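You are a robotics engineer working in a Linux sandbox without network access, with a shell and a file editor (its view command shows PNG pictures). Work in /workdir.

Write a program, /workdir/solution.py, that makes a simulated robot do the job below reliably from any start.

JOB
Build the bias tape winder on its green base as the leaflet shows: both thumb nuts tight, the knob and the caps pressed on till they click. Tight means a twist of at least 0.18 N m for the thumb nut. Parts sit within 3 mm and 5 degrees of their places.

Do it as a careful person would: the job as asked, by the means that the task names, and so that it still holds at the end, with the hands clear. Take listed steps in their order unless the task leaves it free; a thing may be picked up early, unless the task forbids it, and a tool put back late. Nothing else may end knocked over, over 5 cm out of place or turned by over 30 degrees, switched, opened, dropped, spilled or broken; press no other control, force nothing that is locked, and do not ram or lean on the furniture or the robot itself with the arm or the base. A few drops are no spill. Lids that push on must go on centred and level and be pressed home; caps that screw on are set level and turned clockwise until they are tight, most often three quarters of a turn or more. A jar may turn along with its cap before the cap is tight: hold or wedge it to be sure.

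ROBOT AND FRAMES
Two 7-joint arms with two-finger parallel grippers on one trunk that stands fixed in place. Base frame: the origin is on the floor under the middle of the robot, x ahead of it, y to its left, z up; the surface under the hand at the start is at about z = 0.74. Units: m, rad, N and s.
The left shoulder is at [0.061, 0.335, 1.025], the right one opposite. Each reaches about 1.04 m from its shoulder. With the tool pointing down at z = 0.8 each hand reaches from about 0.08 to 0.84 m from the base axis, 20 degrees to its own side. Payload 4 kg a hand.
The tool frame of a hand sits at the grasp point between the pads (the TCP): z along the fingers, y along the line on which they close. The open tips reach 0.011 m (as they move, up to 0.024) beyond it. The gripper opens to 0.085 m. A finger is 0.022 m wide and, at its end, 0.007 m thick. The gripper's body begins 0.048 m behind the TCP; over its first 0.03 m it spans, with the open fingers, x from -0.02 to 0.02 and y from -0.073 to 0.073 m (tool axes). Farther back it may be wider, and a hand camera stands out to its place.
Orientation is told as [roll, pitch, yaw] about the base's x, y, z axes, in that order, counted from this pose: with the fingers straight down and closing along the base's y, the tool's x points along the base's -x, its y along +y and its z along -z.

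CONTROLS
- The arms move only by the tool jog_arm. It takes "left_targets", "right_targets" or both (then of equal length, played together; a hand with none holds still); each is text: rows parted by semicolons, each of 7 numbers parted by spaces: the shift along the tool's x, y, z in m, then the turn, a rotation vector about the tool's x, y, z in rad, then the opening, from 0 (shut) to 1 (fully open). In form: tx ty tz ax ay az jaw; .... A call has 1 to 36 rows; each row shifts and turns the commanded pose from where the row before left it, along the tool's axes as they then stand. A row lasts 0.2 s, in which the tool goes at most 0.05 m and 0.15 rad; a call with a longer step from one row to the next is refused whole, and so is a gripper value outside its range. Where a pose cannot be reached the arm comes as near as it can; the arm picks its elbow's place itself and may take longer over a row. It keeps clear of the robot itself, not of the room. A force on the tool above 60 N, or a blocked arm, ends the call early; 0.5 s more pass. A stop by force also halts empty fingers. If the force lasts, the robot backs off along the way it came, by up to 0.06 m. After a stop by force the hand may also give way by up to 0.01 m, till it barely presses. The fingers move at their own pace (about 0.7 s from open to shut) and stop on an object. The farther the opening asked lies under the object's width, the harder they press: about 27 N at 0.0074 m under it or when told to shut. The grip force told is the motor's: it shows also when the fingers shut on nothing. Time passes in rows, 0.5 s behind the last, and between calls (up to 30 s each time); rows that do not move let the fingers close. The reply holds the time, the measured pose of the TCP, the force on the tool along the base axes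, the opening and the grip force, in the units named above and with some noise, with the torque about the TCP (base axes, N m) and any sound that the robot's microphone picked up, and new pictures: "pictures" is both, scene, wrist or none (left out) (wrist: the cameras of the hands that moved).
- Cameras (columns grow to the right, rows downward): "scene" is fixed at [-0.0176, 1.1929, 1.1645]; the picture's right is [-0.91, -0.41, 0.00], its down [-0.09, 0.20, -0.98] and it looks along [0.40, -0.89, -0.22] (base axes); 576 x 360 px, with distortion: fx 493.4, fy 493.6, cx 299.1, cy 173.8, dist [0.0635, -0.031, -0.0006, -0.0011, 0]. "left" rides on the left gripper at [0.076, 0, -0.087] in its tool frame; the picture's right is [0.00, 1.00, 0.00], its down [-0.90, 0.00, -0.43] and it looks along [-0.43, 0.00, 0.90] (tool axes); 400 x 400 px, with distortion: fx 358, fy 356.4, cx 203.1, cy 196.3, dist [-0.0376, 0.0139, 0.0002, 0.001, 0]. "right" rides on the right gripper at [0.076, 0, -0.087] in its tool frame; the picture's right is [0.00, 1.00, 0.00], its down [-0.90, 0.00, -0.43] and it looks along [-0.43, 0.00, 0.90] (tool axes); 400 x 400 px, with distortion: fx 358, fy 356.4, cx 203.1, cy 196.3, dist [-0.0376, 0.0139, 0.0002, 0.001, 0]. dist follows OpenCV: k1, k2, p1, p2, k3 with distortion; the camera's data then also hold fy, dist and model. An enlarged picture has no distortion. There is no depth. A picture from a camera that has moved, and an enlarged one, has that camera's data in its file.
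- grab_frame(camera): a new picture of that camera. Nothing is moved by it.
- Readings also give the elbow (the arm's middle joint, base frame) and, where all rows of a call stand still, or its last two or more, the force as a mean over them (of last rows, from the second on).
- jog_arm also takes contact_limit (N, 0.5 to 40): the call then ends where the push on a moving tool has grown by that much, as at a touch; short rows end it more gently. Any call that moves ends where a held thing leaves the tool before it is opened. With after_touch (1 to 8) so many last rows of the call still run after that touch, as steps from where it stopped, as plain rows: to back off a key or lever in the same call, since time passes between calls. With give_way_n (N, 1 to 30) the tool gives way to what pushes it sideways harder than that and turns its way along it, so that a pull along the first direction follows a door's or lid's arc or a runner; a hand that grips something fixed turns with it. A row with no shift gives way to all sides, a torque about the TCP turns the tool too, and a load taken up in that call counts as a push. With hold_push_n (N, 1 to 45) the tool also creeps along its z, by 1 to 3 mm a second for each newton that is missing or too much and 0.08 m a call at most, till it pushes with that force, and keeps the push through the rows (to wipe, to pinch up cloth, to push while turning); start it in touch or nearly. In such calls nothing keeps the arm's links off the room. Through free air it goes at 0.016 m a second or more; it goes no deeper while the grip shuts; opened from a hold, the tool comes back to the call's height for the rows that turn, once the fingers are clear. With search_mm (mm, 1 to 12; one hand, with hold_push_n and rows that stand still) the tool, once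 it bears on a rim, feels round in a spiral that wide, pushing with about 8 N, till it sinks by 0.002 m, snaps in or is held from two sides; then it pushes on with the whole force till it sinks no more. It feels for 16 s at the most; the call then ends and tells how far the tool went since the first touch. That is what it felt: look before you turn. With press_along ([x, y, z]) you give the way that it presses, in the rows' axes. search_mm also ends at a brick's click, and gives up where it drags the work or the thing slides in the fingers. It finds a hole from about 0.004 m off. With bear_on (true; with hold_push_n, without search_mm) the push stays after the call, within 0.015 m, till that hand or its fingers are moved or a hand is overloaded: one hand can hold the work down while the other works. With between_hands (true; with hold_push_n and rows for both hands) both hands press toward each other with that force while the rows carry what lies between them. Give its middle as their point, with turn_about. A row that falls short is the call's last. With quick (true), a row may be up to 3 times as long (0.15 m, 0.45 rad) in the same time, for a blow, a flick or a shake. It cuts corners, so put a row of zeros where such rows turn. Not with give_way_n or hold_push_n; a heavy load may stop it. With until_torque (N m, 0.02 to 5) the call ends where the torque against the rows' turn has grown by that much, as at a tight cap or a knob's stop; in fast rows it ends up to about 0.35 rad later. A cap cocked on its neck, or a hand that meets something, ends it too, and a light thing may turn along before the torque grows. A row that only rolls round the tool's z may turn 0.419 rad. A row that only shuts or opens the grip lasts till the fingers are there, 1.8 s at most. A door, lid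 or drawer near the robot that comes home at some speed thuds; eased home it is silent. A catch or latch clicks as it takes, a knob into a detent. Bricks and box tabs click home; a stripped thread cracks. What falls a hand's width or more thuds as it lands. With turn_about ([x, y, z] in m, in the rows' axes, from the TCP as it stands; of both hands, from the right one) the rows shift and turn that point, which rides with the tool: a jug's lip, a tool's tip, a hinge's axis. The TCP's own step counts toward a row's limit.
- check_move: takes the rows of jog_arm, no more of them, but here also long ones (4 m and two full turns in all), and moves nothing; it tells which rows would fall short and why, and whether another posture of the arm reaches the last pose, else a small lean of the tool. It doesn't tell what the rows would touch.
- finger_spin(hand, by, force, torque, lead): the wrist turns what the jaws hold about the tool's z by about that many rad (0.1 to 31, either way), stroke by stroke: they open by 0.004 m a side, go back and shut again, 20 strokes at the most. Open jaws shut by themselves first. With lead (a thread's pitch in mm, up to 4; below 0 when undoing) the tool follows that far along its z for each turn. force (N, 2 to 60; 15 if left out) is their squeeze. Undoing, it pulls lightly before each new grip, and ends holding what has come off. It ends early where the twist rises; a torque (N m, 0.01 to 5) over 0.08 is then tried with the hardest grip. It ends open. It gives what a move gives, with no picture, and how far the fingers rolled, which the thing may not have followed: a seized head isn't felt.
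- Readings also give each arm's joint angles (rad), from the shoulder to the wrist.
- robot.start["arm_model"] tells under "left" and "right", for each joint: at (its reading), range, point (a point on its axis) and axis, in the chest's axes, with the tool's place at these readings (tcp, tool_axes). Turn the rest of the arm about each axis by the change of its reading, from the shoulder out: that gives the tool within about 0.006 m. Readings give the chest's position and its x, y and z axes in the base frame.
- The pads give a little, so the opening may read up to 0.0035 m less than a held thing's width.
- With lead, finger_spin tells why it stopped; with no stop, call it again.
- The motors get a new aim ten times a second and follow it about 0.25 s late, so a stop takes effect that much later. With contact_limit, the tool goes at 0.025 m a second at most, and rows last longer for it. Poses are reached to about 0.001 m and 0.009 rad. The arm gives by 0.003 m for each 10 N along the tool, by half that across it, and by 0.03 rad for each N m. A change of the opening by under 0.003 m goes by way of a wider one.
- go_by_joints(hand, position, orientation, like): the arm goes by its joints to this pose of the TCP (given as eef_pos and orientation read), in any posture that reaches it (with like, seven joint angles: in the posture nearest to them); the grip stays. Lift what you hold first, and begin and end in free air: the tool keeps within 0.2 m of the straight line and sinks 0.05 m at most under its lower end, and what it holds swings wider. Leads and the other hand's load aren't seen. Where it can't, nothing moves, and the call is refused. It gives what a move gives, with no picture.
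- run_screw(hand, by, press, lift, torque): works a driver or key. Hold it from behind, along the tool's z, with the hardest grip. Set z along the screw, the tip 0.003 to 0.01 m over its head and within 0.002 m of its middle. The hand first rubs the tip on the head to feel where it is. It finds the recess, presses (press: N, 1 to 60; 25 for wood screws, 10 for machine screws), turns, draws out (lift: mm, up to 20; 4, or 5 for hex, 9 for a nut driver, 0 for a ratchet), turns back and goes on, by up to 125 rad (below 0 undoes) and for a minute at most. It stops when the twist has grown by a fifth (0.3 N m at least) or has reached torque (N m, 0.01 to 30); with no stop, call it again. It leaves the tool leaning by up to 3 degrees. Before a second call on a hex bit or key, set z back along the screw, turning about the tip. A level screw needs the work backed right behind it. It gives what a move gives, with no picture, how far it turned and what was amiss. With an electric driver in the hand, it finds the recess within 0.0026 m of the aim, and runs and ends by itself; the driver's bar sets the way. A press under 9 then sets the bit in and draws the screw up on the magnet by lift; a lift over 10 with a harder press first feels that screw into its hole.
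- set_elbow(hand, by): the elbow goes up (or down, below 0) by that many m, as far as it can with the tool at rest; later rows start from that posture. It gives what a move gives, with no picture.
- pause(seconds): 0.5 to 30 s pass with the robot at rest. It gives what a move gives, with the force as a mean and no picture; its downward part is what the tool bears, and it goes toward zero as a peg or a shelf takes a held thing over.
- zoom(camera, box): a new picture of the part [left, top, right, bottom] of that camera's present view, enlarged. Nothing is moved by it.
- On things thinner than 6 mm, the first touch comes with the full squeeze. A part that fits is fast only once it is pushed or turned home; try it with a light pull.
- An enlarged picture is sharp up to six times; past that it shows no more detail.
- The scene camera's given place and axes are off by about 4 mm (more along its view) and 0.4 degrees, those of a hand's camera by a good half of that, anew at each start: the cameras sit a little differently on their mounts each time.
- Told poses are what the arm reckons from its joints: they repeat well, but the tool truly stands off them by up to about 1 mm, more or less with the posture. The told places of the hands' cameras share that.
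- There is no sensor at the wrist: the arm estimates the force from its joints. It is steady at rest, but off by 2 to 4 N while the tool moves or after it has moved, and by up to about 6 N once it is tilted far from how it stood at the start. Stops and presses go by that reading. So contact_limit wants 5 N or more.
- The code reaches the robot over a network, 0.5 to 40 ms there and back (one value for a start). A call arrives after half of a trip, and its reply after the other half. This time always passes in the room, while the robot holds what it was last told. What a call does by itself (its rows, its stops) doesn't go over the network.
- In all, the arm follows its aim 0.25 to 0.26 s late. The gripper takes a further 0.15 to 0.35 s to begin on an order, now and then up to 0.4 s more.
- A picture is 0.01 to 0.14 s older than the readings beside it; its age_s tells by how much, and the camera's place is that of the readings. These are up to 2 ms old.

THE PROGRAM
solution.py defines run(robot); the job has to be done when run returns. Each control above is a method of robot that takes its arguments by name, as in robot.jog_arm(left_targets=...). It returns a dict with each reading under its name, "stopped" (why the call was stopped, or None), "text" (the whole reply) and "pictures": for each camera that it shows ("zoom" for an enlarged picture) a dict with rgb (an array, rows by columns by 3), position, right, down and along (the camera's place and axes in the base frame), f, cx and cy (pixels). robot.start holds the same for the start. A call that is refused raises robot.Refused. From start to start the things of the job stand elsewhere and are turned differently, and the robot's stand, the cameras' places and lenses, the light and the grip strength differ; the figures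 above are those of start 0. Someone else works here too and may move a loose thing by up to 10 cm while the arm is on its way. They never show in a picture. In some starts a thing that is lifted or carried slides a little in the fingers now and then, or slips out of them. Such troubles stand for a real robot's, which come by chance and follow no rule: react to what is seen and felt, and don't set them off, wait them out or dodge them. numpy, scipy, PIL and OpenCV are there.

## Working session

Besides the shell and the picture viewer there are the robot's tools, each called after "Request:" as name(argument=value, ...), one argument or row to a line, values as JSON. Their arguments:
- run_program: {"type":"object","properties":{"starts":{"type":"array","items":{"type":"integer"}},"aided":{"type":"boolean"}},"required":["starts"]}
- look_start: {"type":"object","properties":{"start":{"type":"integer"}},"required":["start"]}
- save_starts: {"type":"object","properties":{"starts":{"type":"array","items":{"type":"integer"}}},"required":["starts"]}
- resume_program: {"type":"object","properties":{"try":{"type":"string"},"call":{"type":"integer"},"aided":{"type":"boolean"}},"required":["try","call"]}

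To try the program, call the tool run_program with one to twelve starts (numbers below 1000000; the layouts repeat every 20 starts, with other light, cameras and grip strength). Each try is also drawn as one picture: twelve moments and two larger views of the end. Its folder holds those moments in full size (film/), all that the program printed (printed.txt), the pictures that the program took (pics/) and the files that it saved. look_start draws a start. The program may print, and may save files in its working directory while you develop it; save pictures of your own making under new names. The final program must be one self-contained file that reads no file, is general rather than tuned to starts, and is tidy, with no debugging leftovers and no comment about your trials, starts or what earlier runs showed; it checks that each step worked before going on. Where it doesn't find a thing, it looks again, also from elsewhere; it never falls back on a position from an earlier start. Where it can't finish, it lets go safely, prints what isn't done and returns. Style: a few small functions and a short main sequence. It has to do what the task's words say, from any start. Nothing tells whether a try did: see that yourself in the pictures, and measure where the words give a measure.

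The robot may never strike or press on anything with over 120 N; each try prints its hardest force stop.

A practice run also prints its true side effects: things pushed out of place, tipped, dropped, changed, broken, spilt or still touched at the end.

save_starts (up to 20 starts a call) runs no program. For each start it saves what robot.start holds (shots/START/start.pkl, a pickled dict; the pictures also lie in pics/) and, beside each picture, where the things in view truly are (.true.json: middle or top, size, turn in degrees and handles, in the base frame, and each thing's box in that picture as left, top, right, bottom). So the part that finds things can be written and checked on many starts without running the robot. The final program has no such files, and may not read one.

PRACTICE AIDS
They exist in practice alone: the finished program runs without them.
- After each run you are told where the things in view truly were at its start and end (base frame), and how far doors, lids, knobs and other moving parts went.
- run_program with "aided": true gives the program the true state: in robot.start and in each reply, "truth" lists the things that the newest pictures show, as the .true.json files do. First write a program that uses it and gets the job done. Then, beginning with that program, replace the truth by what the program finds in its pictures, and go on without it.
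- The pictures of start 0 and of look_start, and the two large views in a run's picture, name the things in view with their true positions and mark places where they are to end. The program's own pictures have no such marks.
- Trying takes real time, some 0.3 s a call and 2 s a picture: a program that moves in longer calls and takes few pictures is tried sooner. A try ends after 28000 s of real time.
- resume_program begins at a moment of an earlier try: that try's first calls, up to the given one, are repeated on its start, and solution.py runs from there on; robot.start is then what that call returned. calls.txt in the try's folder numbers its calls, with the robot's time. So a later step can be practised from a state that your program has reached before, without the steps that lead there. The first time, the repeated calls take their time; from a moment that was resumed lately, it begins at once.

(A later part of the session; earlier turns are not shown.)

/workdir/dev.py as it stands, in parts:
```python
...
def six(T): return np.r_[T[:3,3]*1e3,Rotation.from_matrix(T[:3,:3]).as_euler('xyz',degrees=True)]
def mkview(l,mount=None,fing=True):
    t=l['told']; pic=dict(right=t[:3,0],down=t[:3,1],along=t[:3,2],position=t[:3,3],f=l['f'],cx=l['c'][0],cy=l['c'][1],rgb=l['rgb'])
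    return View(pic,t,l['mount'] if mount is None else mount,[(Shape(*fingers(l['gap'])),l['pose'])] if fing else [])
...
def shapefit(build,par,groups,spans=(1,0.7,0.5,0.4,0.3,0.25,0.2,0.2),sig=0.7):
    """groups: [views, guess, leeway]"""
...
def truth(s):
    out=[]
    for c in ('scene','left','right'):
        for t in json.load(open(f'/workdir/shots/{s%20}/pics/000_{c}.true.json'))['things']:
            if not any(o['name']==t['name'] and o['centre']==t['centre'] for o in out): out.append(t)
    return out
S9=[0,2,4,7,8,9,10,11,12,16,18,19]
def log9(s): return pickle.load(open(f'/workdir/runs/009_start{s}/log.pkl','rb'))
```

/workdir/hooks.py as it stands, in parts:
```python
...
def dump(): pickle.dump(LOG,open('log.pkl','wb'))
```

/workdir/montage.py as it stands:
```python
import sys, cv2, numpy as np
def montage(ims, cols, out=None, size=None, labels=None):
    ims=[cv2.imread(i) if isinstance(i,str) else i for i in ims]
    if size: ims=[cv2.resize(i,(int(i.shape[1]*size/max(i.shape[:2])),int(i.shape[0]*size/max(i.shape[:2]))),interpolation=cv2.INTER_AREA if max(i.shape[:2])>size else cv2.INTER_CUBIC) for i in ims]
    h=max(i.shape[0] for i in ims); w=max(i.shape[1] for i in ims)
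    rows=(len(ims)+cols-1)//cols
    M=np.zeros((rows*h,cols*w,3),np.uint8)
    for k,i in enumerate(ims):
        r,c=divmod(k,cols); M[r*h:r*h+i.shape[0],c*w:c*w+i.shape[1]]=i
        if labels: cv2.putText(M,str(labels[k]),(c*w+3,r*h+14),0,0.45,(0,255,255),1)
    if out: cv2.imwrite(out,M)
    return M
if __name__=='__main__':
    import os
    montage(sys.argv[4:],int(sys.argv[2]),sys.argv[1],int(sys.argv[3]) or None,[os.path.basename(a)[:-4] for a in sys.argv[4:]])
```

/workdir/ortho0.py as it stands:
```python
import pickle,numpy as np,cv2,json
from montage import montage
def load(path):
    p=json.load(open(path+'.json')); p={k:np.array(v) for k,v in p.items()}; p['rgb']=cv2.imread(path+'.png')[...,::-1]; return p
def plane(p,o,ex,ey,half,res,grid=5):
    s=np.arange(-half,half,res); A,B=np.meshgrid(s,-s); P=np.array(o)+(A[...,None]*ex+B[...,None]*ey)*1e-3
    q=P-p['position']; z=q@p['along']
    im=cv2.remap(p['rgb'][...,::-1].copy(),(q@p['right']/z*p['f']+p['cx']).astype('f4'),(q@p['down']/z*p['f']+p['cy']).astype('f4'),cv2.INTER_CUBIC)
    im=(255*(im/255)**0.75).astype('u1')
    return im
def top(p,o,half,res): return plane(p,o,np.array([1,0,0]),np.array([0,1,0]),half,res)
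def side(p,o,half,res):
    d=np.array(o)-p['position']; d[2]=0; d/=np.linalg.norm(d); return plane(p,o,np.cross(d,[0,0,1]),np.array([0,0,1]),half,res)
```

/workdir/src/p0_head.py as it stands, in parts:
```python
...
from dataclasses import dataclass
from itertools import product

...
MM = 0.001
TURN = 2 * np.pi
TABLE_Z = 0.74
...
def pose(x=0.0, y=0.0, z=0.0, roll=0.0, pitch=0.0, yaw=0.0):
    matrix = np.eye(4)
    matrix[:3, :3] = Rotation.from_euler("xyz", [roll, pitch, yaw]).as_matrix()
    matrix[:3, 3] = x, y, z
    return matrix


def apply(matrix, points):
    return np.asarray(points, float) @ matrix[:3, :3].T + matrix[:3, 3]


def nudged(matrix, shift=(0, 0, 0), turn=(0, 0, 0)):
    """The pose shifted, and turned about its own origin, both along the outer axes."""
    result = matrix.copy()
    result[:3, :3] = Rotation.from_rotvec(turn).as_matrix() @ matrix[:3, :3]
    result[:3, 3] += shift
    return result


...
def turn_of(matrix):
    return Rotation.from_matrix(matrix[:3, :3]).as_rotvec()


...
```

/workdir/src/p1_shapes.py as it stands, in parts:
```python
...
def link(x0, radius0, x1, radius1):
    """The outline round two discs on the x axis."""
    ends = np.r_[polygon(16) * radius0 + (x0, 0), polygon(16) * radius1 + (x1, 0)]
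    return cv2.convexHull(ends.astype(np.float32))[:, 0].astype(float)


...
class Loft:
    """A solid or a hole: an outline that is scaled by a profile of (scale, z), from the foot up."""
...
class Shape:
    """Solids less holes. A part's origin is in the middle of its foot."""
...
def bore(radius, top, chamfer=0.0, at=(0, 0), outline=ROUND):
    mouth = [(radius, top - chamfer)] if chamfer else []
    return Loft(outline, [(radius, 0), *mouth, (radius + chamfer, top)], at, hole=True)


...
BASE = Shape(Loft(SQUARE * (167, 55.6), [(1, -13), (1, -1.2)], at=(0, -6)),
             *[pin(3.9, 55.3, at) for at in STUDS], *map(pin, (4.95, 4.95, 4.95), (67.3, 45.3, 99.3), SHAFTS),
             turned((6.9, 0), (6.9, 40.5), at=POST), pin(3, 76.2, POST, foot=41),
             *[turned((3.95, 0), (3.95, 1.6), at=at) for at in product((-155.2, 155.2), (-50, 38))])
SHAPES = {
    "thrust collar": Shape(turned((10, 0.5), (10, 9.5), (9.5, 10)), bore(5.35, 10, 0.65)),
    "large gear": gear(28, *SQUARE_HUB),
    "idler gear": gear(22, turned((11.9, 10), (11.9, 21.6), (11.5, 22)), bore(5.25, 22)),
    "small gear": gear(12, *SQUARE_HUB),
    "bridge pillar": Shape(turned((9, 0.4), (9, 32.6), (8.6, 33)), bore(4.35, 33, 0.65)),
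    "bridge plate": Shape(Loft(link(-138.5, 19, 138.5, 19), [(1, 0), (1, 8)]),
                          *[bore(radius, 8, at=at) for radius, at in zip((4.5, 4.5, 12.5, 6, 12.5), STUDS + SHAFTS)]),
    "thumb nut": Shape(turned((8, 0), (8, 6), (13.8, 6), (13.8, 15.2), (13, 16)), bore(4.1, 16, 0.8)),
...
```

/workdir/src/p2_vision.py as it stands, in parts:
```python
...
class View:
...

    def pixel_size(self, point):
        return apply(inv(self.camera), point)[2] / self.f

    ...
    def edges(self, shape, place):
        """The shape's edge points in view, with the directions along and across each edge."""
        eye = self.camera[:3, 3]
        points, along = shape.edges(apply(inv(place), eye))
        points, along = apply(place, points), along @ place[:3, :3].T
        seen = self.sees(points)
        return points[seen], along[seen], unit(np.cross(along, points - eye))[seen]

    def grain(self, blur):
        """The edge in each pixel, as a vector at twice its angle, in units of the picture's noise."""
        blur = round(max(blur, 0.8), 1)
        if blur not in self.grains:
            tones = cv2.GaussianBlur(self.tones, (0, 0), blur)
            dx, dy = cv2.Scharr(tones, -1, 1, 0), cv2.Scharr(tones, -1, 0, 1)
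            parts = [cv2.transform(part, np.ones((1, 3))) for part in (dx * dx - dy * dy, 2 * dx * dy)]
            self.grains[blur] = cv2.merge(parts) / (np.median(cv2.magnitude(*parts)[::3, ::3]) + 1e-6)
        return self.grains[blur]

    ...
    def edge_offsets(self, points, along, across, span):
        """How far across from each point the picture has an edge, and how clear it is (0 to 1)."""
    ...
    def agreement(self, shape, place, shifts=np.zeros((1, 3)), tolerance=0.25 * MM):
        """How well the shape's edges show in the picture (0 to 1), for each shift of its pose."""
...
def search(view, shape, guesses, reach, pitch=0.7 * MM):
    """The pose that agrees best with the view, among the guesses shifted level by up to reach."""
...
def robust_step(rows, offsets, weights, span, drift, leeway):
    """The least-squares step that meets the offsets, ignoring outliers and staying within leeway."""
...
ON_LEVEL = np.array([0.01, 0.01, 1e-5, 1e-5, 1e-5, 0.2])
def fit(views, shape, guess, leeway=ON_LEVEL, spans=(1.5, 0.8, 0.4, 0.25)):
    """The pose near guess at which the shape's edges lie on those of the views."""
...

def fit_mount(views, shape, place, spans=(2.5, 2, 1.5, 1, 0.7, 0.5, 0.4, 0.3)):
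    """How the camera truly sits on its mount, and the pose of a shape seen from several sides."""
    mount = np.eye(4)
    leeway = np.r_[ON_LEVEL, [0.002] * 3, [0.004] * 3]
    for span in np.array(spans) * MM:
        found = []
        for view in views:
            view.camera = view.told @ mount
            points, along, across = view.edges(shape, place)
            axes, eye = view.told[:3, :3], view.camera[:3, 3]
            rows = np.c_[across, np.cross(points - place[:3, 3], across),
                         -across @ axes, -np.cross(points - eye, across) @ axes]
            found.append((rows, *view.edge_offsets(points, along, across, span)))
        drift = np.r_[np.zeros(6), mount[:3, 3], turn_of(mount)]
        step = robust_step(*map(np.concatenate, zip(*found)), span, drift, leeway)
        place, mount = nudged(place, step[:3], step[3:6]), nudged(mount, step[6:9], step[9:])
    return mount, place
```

View /workdir/v/s.png

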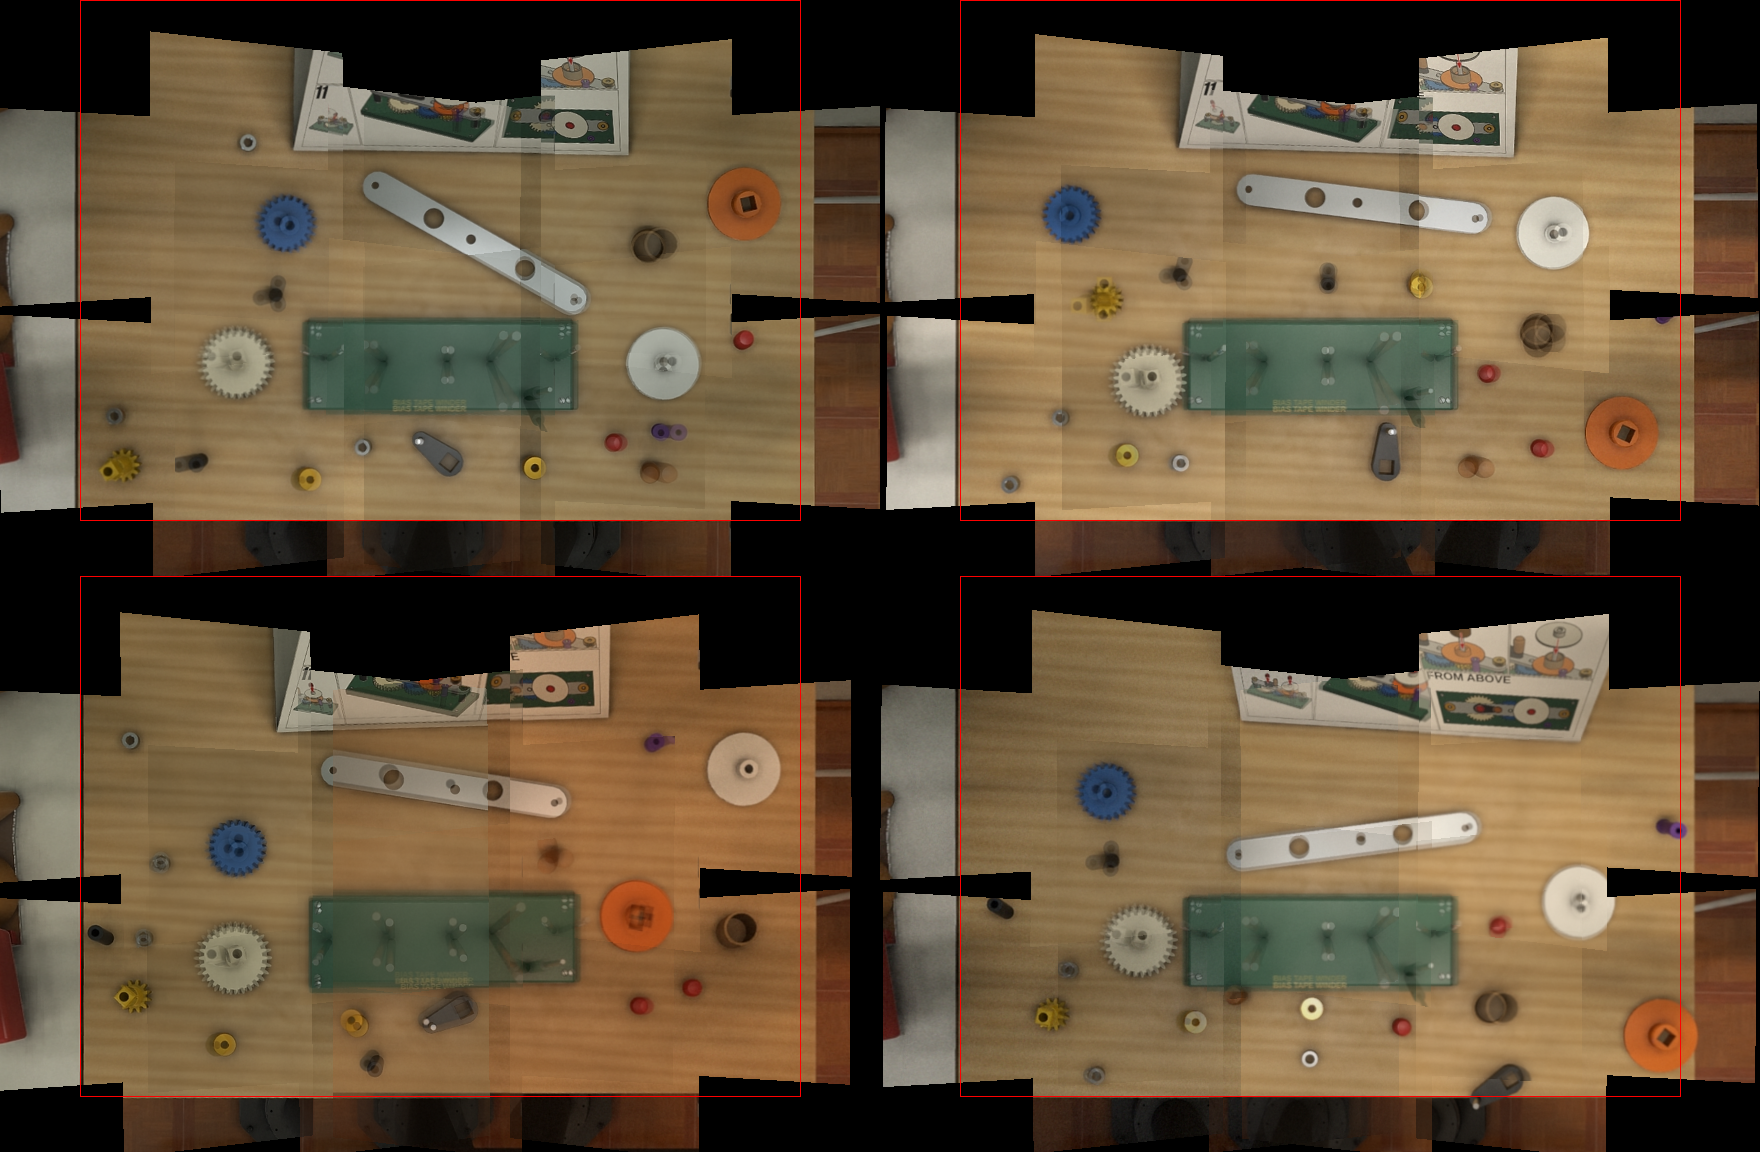

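```bash
cd /workdir && cp -r src src_old && python - <<'E'
s=open('src/p2_vision.py').read()
s=s.replace('''    def pixel_size(self, point):''','''    def on_level(self, pixels, z):
        """Where the rays through the pixels meet the level plane at z."""
        flat = (pixels - self.centre) / self.f
        rays = flat @ self.camera[:3, :2].T + self.camera[:3, 2]
        return self.camera[:3, 3] + rays * (z - self.camera[2, 3]) / np.minimum(rays[..., 2:], -0.01)

    def pixel_size(self, point):''')
s=s.replace('''    def grain(self, blur):''','''    @cached_property
    def tints(self):
        """Brightness, redness and blueness of each pixel, counted from the commonest warm tint: the table's."""
        tints = cv2.transform(cv2.GaussianBlur(self.tones, (0, 0), 1), np.array([[1 / 3] * 3, [1, -1, 0], [0, -1, 1]]))
        some = tints[::14, ::14].reshape(-1, 3)
        warmth = some[:, 1] - some[:, 2]
        warm = some[warmth >= np.median(warmth)]
        alike = np.exp(-(((warm[:, None] - warm) / (0.3, 0.04, 0.07)) ** 2).sum(2))
        return tints - np.average(warm, axis=0, weights=alike[alike.sum(1).argmax()]).astype(np.float32)

    def grain(self, blur):''')
s=s[:s.index('def fit_mount')]+'''def fit_mount(views, shape, place, spans=(12, 2, 1.5, 1, 0.7, 0.5, 0.4, 0.3)):
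    """How the camera truly sits on its mount, and the pose of a shape seen from several sides."""
    mount = np.eye(4)
    leeway = np.r_[ON_LEVEL, [0.002] * 3, [0.004] * 3]
    for span in np.array(spans) * MM:
        found = []
        for view in views:
            view.camera = view.told @ mount
            points, along, across = view.edges(shape, place)
            axes, eye = view.told[:3, :3], view.camera[:3, 3]
            rows = np.c_[across, np.cross(points - place[:3, 3], across),
                         -across @ axes, -np.cross(points - eye, across) @ axes]
            if span > 5 * MM:
                shift = (search(view, shape, [place], span, 1.2 * MM) - place)[:3, 3]
                found.append((rows, across @ shift, np.full(len(rows), 0.01)))
            elif len(rows):
                found.append((rows, *view.edge_offsets(points, along, across, span)))
        drift = np.r_[np.zeros(6), mount[:3, 3], turn_of(mount)]
        step = robust_step(*map(np.concatenate, zip(*found)), span, drift, leeway)
        place, mount = nudged(place, step[:3], step[3:6]), nudged(mount, step[6:9], step[9:])
    return mount, place


'''
open('src/p2_vision.py','w').write(s)
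s=open('src/p0_head.py').read()
s=s.replace('from itertools','from functools import cached_property\nfrom itertools')
open('src/p0_head.py','w').write(s)
E
mv src/p3_arm.py src/p5_arm.py
cat > src/p3_parts.py <<'E'
# ---------------------------------------------------------------- parts

def tint(bright=(-9, 9), red=(-9, 9), blue=(-9, 9)):
    return tuple(np.array([bright, red, blue], float).T)


def grey(*bright):
    return tint(bright, (-0.28, -0.04), (0.08, 0.45))


@dataclass
class Kind:
    name: str
    tints: list
    symmetry: int = 0  # how often in a turn it looks the same; 0 if it is round

    def __post_init__(self):
        self.shape = BASE if self.name == "base" else SHAPES[self.name]


KINDS = [
    Kind("bridge plate", [grey(-0.3, 9)], 1),
    Kind("upper reel flange", [grey(0, 9)]),
    Kind("lower reel flange", [tint(red=(0.2, 9), blue=(-9, 0.08))], 4),
    Kind("large gear", [grey(-0.3, 9)], 4),
    Kind("idler gear", [tint(red=(-9, -0.25), blue=(0.38, 9))], 22),
    Kind("crank arm", [grey(-9, 0.1)], 1),
    Kind("small gear", [tint(red=(-0.2, 0.2), blue=(-9, -0.25))], 4),
    Kind("reel core", [tint((-9, dark), (-0.08, 0.12), (-0.15, 0.12)) for dark in (-0.2, -0.4, -0.6)]),
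    Kind("thumb nut", [tint(red=(-9, 0.18), blue=(-9, -0.18)), tint((0.33, 9))]),
    Kind("knob", [tint(red=(0.08, 0.3), blue=(-0.25, 0.12))]),
    Kind("bridge pillar", [tint((-9, -0.45), (-0.28, -0.02), (0.06, 0.45))]),
    Kind("guide roller", [tint(red=(-0.1, 9), blue=(0.42, 9))]),
    Kind("cap", [tint(red=(0.25, 9), blue=(0.12, 9))]),
    Kind("thrust collar", [grey(-0.8, 9)]),
]
BASE_KIND = Kind("base", [tint(red=(-9, -0.28), blue=(0, 0.35))], 1)


E
cat > src/p4_find.py <<'E'
# ---------------------------------------------------------------- finding things

TABLE_TOP = np.array([(-0.448, -0.197), (0.464, 0.42)])  # two corners, in the axes of the base that is screwed to it


def patches(view, tints, z, area=True):
    """The patches of the picture that have one of the tints, as points on the level z."""
    for low, high in tints:
        mask = cv2.morphologyEx(cv2.inRange(view.tints, low, high) * area, cv2.MORPH_OPEN, np.ones((3, 3)))
        for outline in cv2.findContours(mask, cv2.RETR_EXTERNAL, cv2.CHAIN_APPROX_NONE)[0]:
            if len(outline) > 25:
                yield view.on_level(outline[:, 0], z)


def guesses_from(patch, kind, level):
    """The poses in which a thing of this kind could make the patch."""
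    shape = kind.shape
    (x, y), sides, angle = cv2.minAreaRect(patch[:, :2].astype(np.float32))
    if not (0.4 * shape.size[0] < max(sides) < 2.2 * shape.radius + 0.012 and 0.55 * shape.size[1] < min(sides)):
        return []
    if kind.symmetry == 1:
        yaw, slack = np.radians(angle + 90 * (sides[1] > sides[0])), (shape.size[0] - max(sides)) / 2
        return [pose(x, y, level, yaw=yaw + flip + twist * MM / shape.radius) @ pose(end * slack - shape.middle[0], -shape.middle[1])
                for flip in (0, np.pi) for end in (-1, 1) for twist in (-8, -4, 0, 4, 8)]
    return spins(pose(x, y, level), kind)


def spins(place, kind):
    period = TURN / kind.symmetry if kind.symmetry else 0
    return [place @ pose(yaw=yaw) for yaw in np.linspace(0, period, int(period * kind.shape.size[0] / 0.005) + 1, endpoint=False)]


def spot(view, kind, level=TABLE_Z, area=True):
    """Where the view may show a thing of this kind: pairs of agreement and pose."""
    for patch in patches(view, kind.tints, level + kind.shape.body[:, 2].mean(), area):
        guesses = guesses_from(patch, kind, level)
        if guesses:
            place = fit([view], kind.shape, search(view, kind.shape, guesses, 10 * MM, 1.1 * MM), spans=(1.2, 0.7))
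            yield view.agreement(kind.shape, place)[0], place


E
cat > t8.py <<'E'
from dev import *
res={}
for s in S9:
    L=log9(s)
    for arm,idx in (('left',range(0,6)),('right',range(6,12))):
        if s==16 and arm=='left': continue
        V=[mkview(L[i]) for i in idx]; t0=time.time()
        c=sorted(spot(V[2],BASE_KIND,0.754),key=lambda c:-c[0]); t1=time.time()
        m2,P2=fit_mount(V[2:],BASE,c[0][1]); t2=time.time(); m,P=fit_mount(V[4:],BASE,c[0][1])
        res[s,arm]=(m2,P2)
        cam=inv(L[idx[0]]['pose'])@L[idx[0]]['told']; tcp=apply(inv(cam),[0,0,-0.02])
        print(s,arm,'%.2f'%c[0][0],six(c[0][1])[[0,1,5]],six(P)[[0,1,5]],six(P2)[[0,1,5]],(apply(cam@m,tcp)-apply(cam@m2,tcp))*1e3,np.array([v.agreement(BASE,P2)[0] for v in V[2:]]),'%.1f %.1f'%(t1-t0,t2-t1))
pickle.dump(res,open('m9.pkl','wb'))
E
time python t8.py
```

```text
0 left 0.48 [464.03 -33.27 -89.95] [466.64 -34.8  -90.03] [466.57 -34.83 -90.1 ] [-0.16 -0.05 -0.49] [0.61 0.63 0.55 0.63] 1.3 2.0
0 right 0.70 [466.26 -31.72 -89.87] [466.92 -34.62 -89.94] [466.97 -34.79 -90.01] [ 0.08  0.12 -0.27] [0.69 0.63 0.64 0.68] 1.4 2.1
2 left 0.52 [566.5   66.72 -90.04] [567.83  65.1  -89.97] [567.65  65.24 -90.03] [-0.08  0.03  0.11] [0.54 0.55 0.5  0.55] 1.5 2.1
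2 right 0.62 [563.33  65.84 -89.61] [567.26  65.1  -89.81] [567.15  65.01 -89.92] [-0.11 -0.21  0.03] [0.63 0.61 0.53 0.66] 1.1 1.9
4 left 0.60 [517.75  66.2  -89.93] [516.86  65.   -90.  ] [516.9   65.06 -90.15] [-0.26  0.1   0.3 ] [0.65 0.68 0.62 0.62] 1.4 2.5
4 right 0.52 [518.28  66.39 -89.93] [517.17  65.48 -89.92] [517.2   65.36 -89.95] [ 0.02 -0.26 -0.31] [0.67 0.63 0.59 0.62] 1.3 2.2
7 left 0.60 [466.93 117.31 -89.87] [467.03 115.44 -90.01] [466.91 115.51 -89.94] [-0.34  0.29  0.08] [0.62 0.65 0.6  0.64] 1.4 2.2
7 right 0.67 [464.58 115.42 -90.07] [466.9  115.14 -90.14] [466.9  115.09 -90.04] [ 0.04 -0.3  -0.02] [0.7  0.62 0.6  0.62] 1.5 2.3
8 left 0.63 [567.09  13.24 -90.21] [567.32  15.15 -90.2 ] [567.33  15.18 -90.03] [-0.21  0.3   0.08] [0.62 0.6  0.6  0.65] 1.5 2.9
8 right 0.58 [564.95  15.4  -89.95] [567.25  14.82 -90.19] [567.24  14.73 -89.9 ] [ 0.24  0.21 -0.49] [0.64 0.64 0.59 0.59] 2.4 2.3
9 left 0.69 [463.82  13.06 -90.38] [466.02  14.34 -90.39] [466.13  14.32 -90.22] [-0.16 -0.16 -0.36] [0.69 0.71 0.62 0.67] 1.9 2.1
9 right 0.58 [468.9   17.89 -90.14] [467.3   15.02 -89.99] [467.27  14.69 -90.18] [ 0.16 -0.39 -0.37] [0.59 0.55 0.48 0.51] 1.5 2.4
10 left 0.63 [514.95 -85.02 -90.02] [517.04 -84.57 -89.9 ] [517.03 -84.59 -90.05] [-0.12  0.21 -0.42] [0.65 0.69 0.62 0.66] 1.5 2.2
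10 right 0.72 [516.95 -82.   -89.99] [516.89 -85.01 -89.96] [516.87 -85.22 -90.05] [ 0.09  0.2  -0.5 ] [0.72 0.66 0.64 0.71] 1.4 2.2
11 left 0.59 [517.04  62.44 -89.91] [516.89  65.42 -90.1 ] [516.96  65.44 -89.96] [-0.33  0.07 -0.1 ] [0.61 0.6  0.59 0.63] 1.8 2.4
11 right 0.67 [516.66  68.17 -90.05] [517.42  65.09 -89.92] [517.45  64.98 -89.97] [ 0.13  0.19 -0.42] [0.67 0.62 0.59 0.66] 1.6 2.3
12 left 0.43 [518.42  60.62 -89.6 ] [516.8   64.99 -89.91] [516.78  64.99 -89.9 ] [ 0.14 -0.09 -0.42] [0.48 0.51 0.42 0.47] 1.5 1.9
12 right 0.62 [518.65  62.26 -89.85] [517.31  65.14 -89.89] [517.33  65.01 -90.04] [-0.   -0.11 -0.27] [0.68 0.69 0.61 0.66] 1.3 1.8
16 right 0.68 [565.76 117.93 -89.83] [567.24 114.42 -90.03] [567.16 114.57 -90.02] [-0.23  0.23  0.23] [0.69 0.65 0.71 0.65] 1.3 2.1
18 left 0.54 [515.37 -83.56 -89.81] [516.52 -84.36 -89.91] [516.62 -84.38 -90.14] [-0.1   0.33  0.05] [0.53 0.57 0.52 0.52] 1.4 2.1
18 right 0.65 [513.26 -86.66 -89.78] [516.15 -85.41 -90.01] [516.06 -85.45 -89.94] [ 0.    0.24 -0.47] [0.64 0.65 0.6  0.61] 1.4 2.4
19 left 0.62 [469.82 -34.74 -90.32] [467.03 -34.88 -90.24] [467.   -34.84 -90.02] [-0.14 -0.08 -0.09] [0.61 0.65 0.56 0.63] 1.4 2.1
19 right 0.61 [469.46 -36.97 -90.21] [467.   -35.35 -90.17] [467.03 -35.44 -89.99] [ 0.14  0.2  -0.4 ] [0.69 0.7  0.64 0.63] 1.4 2.1
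real	1m55.903s
user	1m51.494s
sys	0m0.166s
```

```bash
cd /workdir && cat > t9.py <<'E'
from dev import *
res=pickle.load(open('m9.pkl','rb'))
def table_area(view,kit):
    pixels=np.dstack(np.meshgrid(*map(np.arange,view.rgb.shape[1::-1])))
    flat=apply(inv(kit),view.on_level(pixels,TABLE_Z))[...,:2]
    return np.all((flat>TABLE_TOP[0])&(flat<TABLE_TOP[1]),axis=2)
out={}
for s in map(int,sys.argv[1:]):
    L=log9(s); kit=res[s,'right'][1]; T=truth(s); C=[]; t0=time.time()
    for i,l in enumerate(L):
        if l['tag']!='survey' or (s,l['arm']) not in res: continue
        v=mkview(l,res[s,l['arm']][0]); a=table_area(v,kit)
        for k in KINDS:
            t1=time.time()
            C+=[(k.name,i,*c) for c in spot(v,k,area=a)]
    print('start',s,len(C),'%.1f s'%(time.time()-t0))
    pickle.dump(C,open(f'v/c{s}.pkl','wb'))
E
python t9.py 0 2 4 7 8 9 & python t9.py 10 11 12 16 18 19; wait
cat > t10.py <<'E'
from dev import *
import collections
good=collections.defaultdict(list); bad=collections.defaultdict(list)
for s in S9:
    if s==16: continue
    C=pickle.load(open(f'v/c{s}.pkl','rb')); T=truth(s); best=collections.defaultdict(float)
    for n,i,a,P in C:
        c=apply(P,SHAPES[n].middle); d=[norm(c[:2]-t['centre'][:2]) for t in T]; j=int(np.argmin(d))
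        if T[j]['name']==n and d[j]<0.004: best[j]=max(best[j],a)
        else: bad[n].append((round(float(a),2),s,i,T[j]['name'][:9] if d[j]<0.03 else '?'))
    for j,t in enumerate(T):
        if t['name'] in SHAPES: good[t['name']].append((round(float(best[j]),2),s))
for k in KINDS: print(k.name,'good',sorted(good[k.name])[:4],'\n     bad',sorted(bad[k.name])[::-1][:7])
E
python t10.py
```

```text
start 0 93 16.1 s
start 2 106 15.6 s
start 4 97 17.0 s
start 7 110 14.2 s
start 8 91 16.0 s
start 9 88 14.0 s
start 10 94 19.3 s
start 11 97 18.0 s
start 12 94 19.5 s
start 16 34 6.9 s
start 18 91 16.3 s
start 19 92 15.8 s
bridge plate good [(0.88, 7), (0.89, 9), (0.89, 11), (0.9, 18)] 
     bad [(0.35, 19, 9, '?'), (0.34, 10, 9, '?'), (0.3, 18, 9, '?'), (0.3, 2, 2, 'bridge pl'), (0.29, 18, 6, '?'), (0.29, 4, 0, '?'), (0.26, 9, 0, '?')]
upper reel flange good [(0.78, 9), (0.79, 18), (0.82, 4), (0.82, 10)] 
     bad [(0.35, 0, 6, 'upper ree'), (0.31, 19, 1, 'large gea'), (0.29, 4, 2, 'large gea'), (0.28, 11, 2, 'large gea'), (0.26, 10, 0, 'large gea'), (0.25, 10, 3, 'large gea'), (0.25, 8, 1, 'large gea')]
lower reel flange good [(0.63, 7), (0.65, 9), (0.65, 18), (0.67, 8)] 
     bad []
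large gear good [(0.39, 12), (0.42, 2), (0.44, 10), (0.46, 18)] 
     bad [(0.2, 10, 8, 'upper ree'), (0.2, 8, 6, 'upper ree'), (0.2, 4, 6, 'upper ree'), (0.19, 12, 6, 'upper ree'), (0.19, 11, 6, 'upper ree'), (0.19, 10, 6, 'upper ree'), (0.18, 19, 6, 'upper ree')]
idler gear good [(0.46, 2), (0.46, 18), (0.47, 0), (0.5, 10)] 
     bad [(0.25, 19, 2, 'idler gea')]
crank arm good [(0.0, 18), (0.61, 2), (0.63, 10), (0.66, 8)] 
     bad [(0.4, 2, 0, '?'), (0.38, 9, 6, '?'), (0.38, 4, 3, '?'), (0.37, 2, 9, '?'), (0.36, 12, 0, '?'), (0.34, 12, 9, '?'), (0.33, 19, 9, '?')]
small gear good [(0.33, 12), (0.36, 2), (0.36, 18), (0.43, 0)] 
     bad [(0.33, 2, 7, 'thumb nut'), (0.3, 11, 3, 'thumb nut'), (0.28, 10, 8, 'thumb nut'), (0.28, 9, 1, 'thumb nut'), (0.27, 12, 8, 'thumb nut'), (0.27, 11, 9, 'thumb nut'), (0.26, 11, 9, 'thumb nut')]
reel core good [(0.61, 2), (0.61, 11), (0.63, 8), (0.63, 9)] 
     bad [(0.52, 18, 8, 'reel core'), (0.46, 7, 8, 'reel core'), (0.46, 7, 6, 'reel core'), (0.45, 7, 9, 'reel core'), (0.45, 7, 9, 'reel core'), (0.45, 0, 9, 'reel core'), (0.43, 7, 8, 'reel core')]
thumb nut good [(0.7, 19), (0.71, 8), (0.76, 8), (0.79, 9)] 
     bad [(0.49, 10, 6, '?'), (0.47, 8, 0, '?'), (0.44, 12, 6, '?'), (0.44, 11, 0, '?'), (0.43, 12, 0, '?'), (0.41, 19, 0, 'small gea'), (0.41, 10, 9, 'thrust co')]
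knob good [] 
     bad [(0.73, 19, 8, '?'), (0.73, 19, 7, '?'), (0.72, 7, 8, '?'), (0.72, 7, 7, '?'), (0.72, 0, 7, '?'), (0.71, 0, 8, '?'), (0.69, 8, 8, '?')]
bridge pillar good [(0.73, 8), (0.74, 0), (0.76, 12), (0.79, 2)] 
     bad [(0.47, 11, 1, 'thrust co'), (0.39, 0, 1, 'thrust co'), (0.38, 8, 2, 'crank arm'), (0.36, 11, 8, 'crank arm'), (0.35, 10, 9, '?'), (0.35, 4, 0, 'thrust co'), (0.3, 4, 3, '?')]
guide roller good [(0.45, 7), (0.69, 9), (0.73, 18), (0.74, 2)] 
     bad []
cap good [] 
     bad [(0.93, 0, 7, '?'), (0.9, 12, 7, '?'), (0.89, 10, 9, '?'), (0.89, 7, 7, '?'), (0.88, 12, 7, '?'), (0.88, 10, 7, '?'), (0.87, 11, 8, '?')]
thrust collar good [(0.49, 0), (0.51, 4), (0.57, 4), (0.57, 19)] 
     bad [(0.81, 7, 9, 'bridge pi'), (0.78, 7, 3, 'bridge pi'), (0.77, 4, 0, 'bridge pi'), (0.74, 11, 0, 'bridge pi'), (0.74, 9, 2, 'bridge pi'), (0.73, 7, 8, 'bridge pi'), (0.72, 7, 0, 'bridge pi')]
```

```bash
cd /workdir && ls src runs | head -40 && cat src/p4_find.py | head -20
```

```text
runs:
002_start0
003_start0
004_start2
005_start5
006_start5
007_start5
008_start5
009_start0
009_start10
009_start11
009_start12
009_start16
009_start18
009_start19
009_start2
009_start4
009_start7
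009_start8
009_start9

src:
p0_head.py
p1_shapes.py
p2_vision.py
p3_parts.py
p4_find.py
p5_arm.py
# ---------------------------------------------------------------- finding things

TABLE_TOP = np.array([(-0.448, -0.197), (0.464, 0.42)])  # two corners, in the axes of the base that is screwed to it


def patches(view, tints, z, area=True):
    """The patches of the picture that have one of the tints, as points on the level z."""
    for low, high in tints:
        mask = cv2.morphologyEx(cv2.inRange(view.tints, low, high) * area, cv2.MORPH_OPEN, np.ones((3, 3)))
        for outline in cv2.findContours(mask, cv2.RETR_EXTERNAL, cv2.CHAIN_APPROX_NONE)[0]:
            if len(outline) > 25:
                yield view.on_level(outline[:, 0], z)


def guesses_from(patch, kind, level):
    """The poses in which a thing of this kind could make the patch."""
    shape = kind.shape
    (x, y), sides, angle = cv2.minAreaRect(patch[:, :2].astype(np.float32))
    if not (0.4 * shape.size[0] < max(sides) < 2.2 * shape.radius + 0.012 and 0.55 * shape.size[1] < min(sides)):
        return []
```

```bash
cd /workdir && cat > t11.py <<'E'
from dev import *
res=pickle.load(open('m9.pkl','rb'))
def groups(name,starts):
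    G=[]
    for s in starts:
        L=log9(s); C=[c for c in pickle.load(open(f'v/c{s}.pkl','rb')) if c[0]==name and c[2]>0.7]
        for arm,idx in (('left',range(0,6)),('right',range(6,12))):
            c=[c for c in C if c[1] in idx]
            if not c: continue
            P=max(c,key=lambda c:c[2])[3]; V=[mkview(L[i],res[s,arm][0]) for i in idx]
            V=[v for v in V if len(v.edges(SHAPES[name],P)[0])>30]
            G.append([V,P,np.array([0.01,0.01,3e-4,1e-5,1e-5,0.2])])
    return G
def plate(e,w,h,s,r0,r1,r2,r3,x1,x2,x3): return Shape(Loft(link(-138.5,19,138.5,19)*(e/157.5,w/19),[(1,0),(1,h)]),*[bore(r,h,at=(x,0)) for r,x in ((r0,-s),(r0,s),(r1,x1),(r2,x2),(r3,x3))])
G=groups('bridge plate',(0,7,8,10))
sh,T=shapefit(plate,dict(e=157.5,w=19,h=8,s=142,r0=4.5,r1=12.5,r2=6,r3=12.5,x1=-67.8,x2=8.1,x3=60.1),G,spans=(1,0.7,0.5,0.4))
print([round(t[2,3]*1e3,1) for t in T])
E
time python t11.py; python - <<'E'
import cv2,glob
f=sorted(glob.glob('/workdir/runs/007_start5/pics/*.png')); print(len(f),f[20:30])
E
```

```text
{'e': 157.5, 'w': 19.13, 'h': 7.74, 's': 142.52, 'r0': 4.21, 'r1': 12.36, 'r2': 5.61, 'r3': 12.32, 'x1': -67.81, 'x2': 8.3, 'x3': 60.35}
[np.float64(739.9), np.float64(740.2), np.float64(739.9), np.float64(740.0), np.float64(740.3), np.float64(740.2), np.float64(740.2), np.float64(740.1)]
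58 ['/workdir/runs/007_start5/pics/044_zoom.png', '/workdir/runs/007_start5/pics/046_zoom.png', '/workdir/runs/007_start5/pics/049_zoom.png', '/workdir/runs/007_start5/pics/051_zoom.png', '/workdir/runs/007_start5/pics/054_zoom.png', '/workdir/runs/007_start5/pics/056_zoom.png', '/workdir/runs/007_start5/pics/058_zoom.png', '/workdir/runs/007_start5/pics/061_zoom.png', '/workdir/runs/007_start5/pics/063_zoom.png', '/workdir/runs/007_start5/pics/066_zoom.png']
real	0m8.519s
user	0m6.523s
sys	0m0.245s
```

```bash
cd /workdir && sed -i 's/zip((4.5, 4.5, 12.5, 6, 12.5)/zip((4.3, 4.3, 12.4, 5.6, 12.4)/' src/p1_shapes.py && python - <<'E'
import pickle,cv2,numpy as np
from montage import montage
L=pickle.load(open('runs/007_start5/log.pkl','rb')); print(type(L[26]), L[26].keys() if isinstance(L[26],dict) else len(L[26]))
def rgb(l):
    if 'rgb' in l: return l['rgb']
    for v in l.values():
        if isinstance(v,dict) and 'rgb' in v: return v['rgb']
ims=[rgb(L[26])[...,::-1].copy()]
L=pickle.load(open('runs/008_start5/log.pkl','rb'))
print([(i,l['tag']) for i,l in enumerate(L)][-22:])
ims+=[l['rgb'][...,::-1].copy() for l in L if 'knob' in l['tag'] or 'cap' in l['tag']][:11]
montage(ims,6,'v/s.png',size=280)
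E
```

```text
<class 'dict'> dict_keys(['tag', 'arm', 'pic', 'pose', 'box', 'P', 'j', 'gap'])
[(48, 'reel core'), (49, 'reel core'), (50, 'upper reel flange'), (51, 'upper reel flange'), (52, 'upper reel flange'), (53, 'upper reel flange'), (54, 'guide roller'), (55, 'guide roller'), (56, 'guide roller'), (57, 'guide roller'), (58, 'thumb nut'), (59, 'thumb nut'), (60, 'thumb nut'), (61, 'thumb nut'), (62, 'knob'), (63, 'knob'), (64, 'knob'), (65, 'knob'), (66, 'cap'), (67, 'cap'), (68, 'cap'), (69, 'cap')]
```

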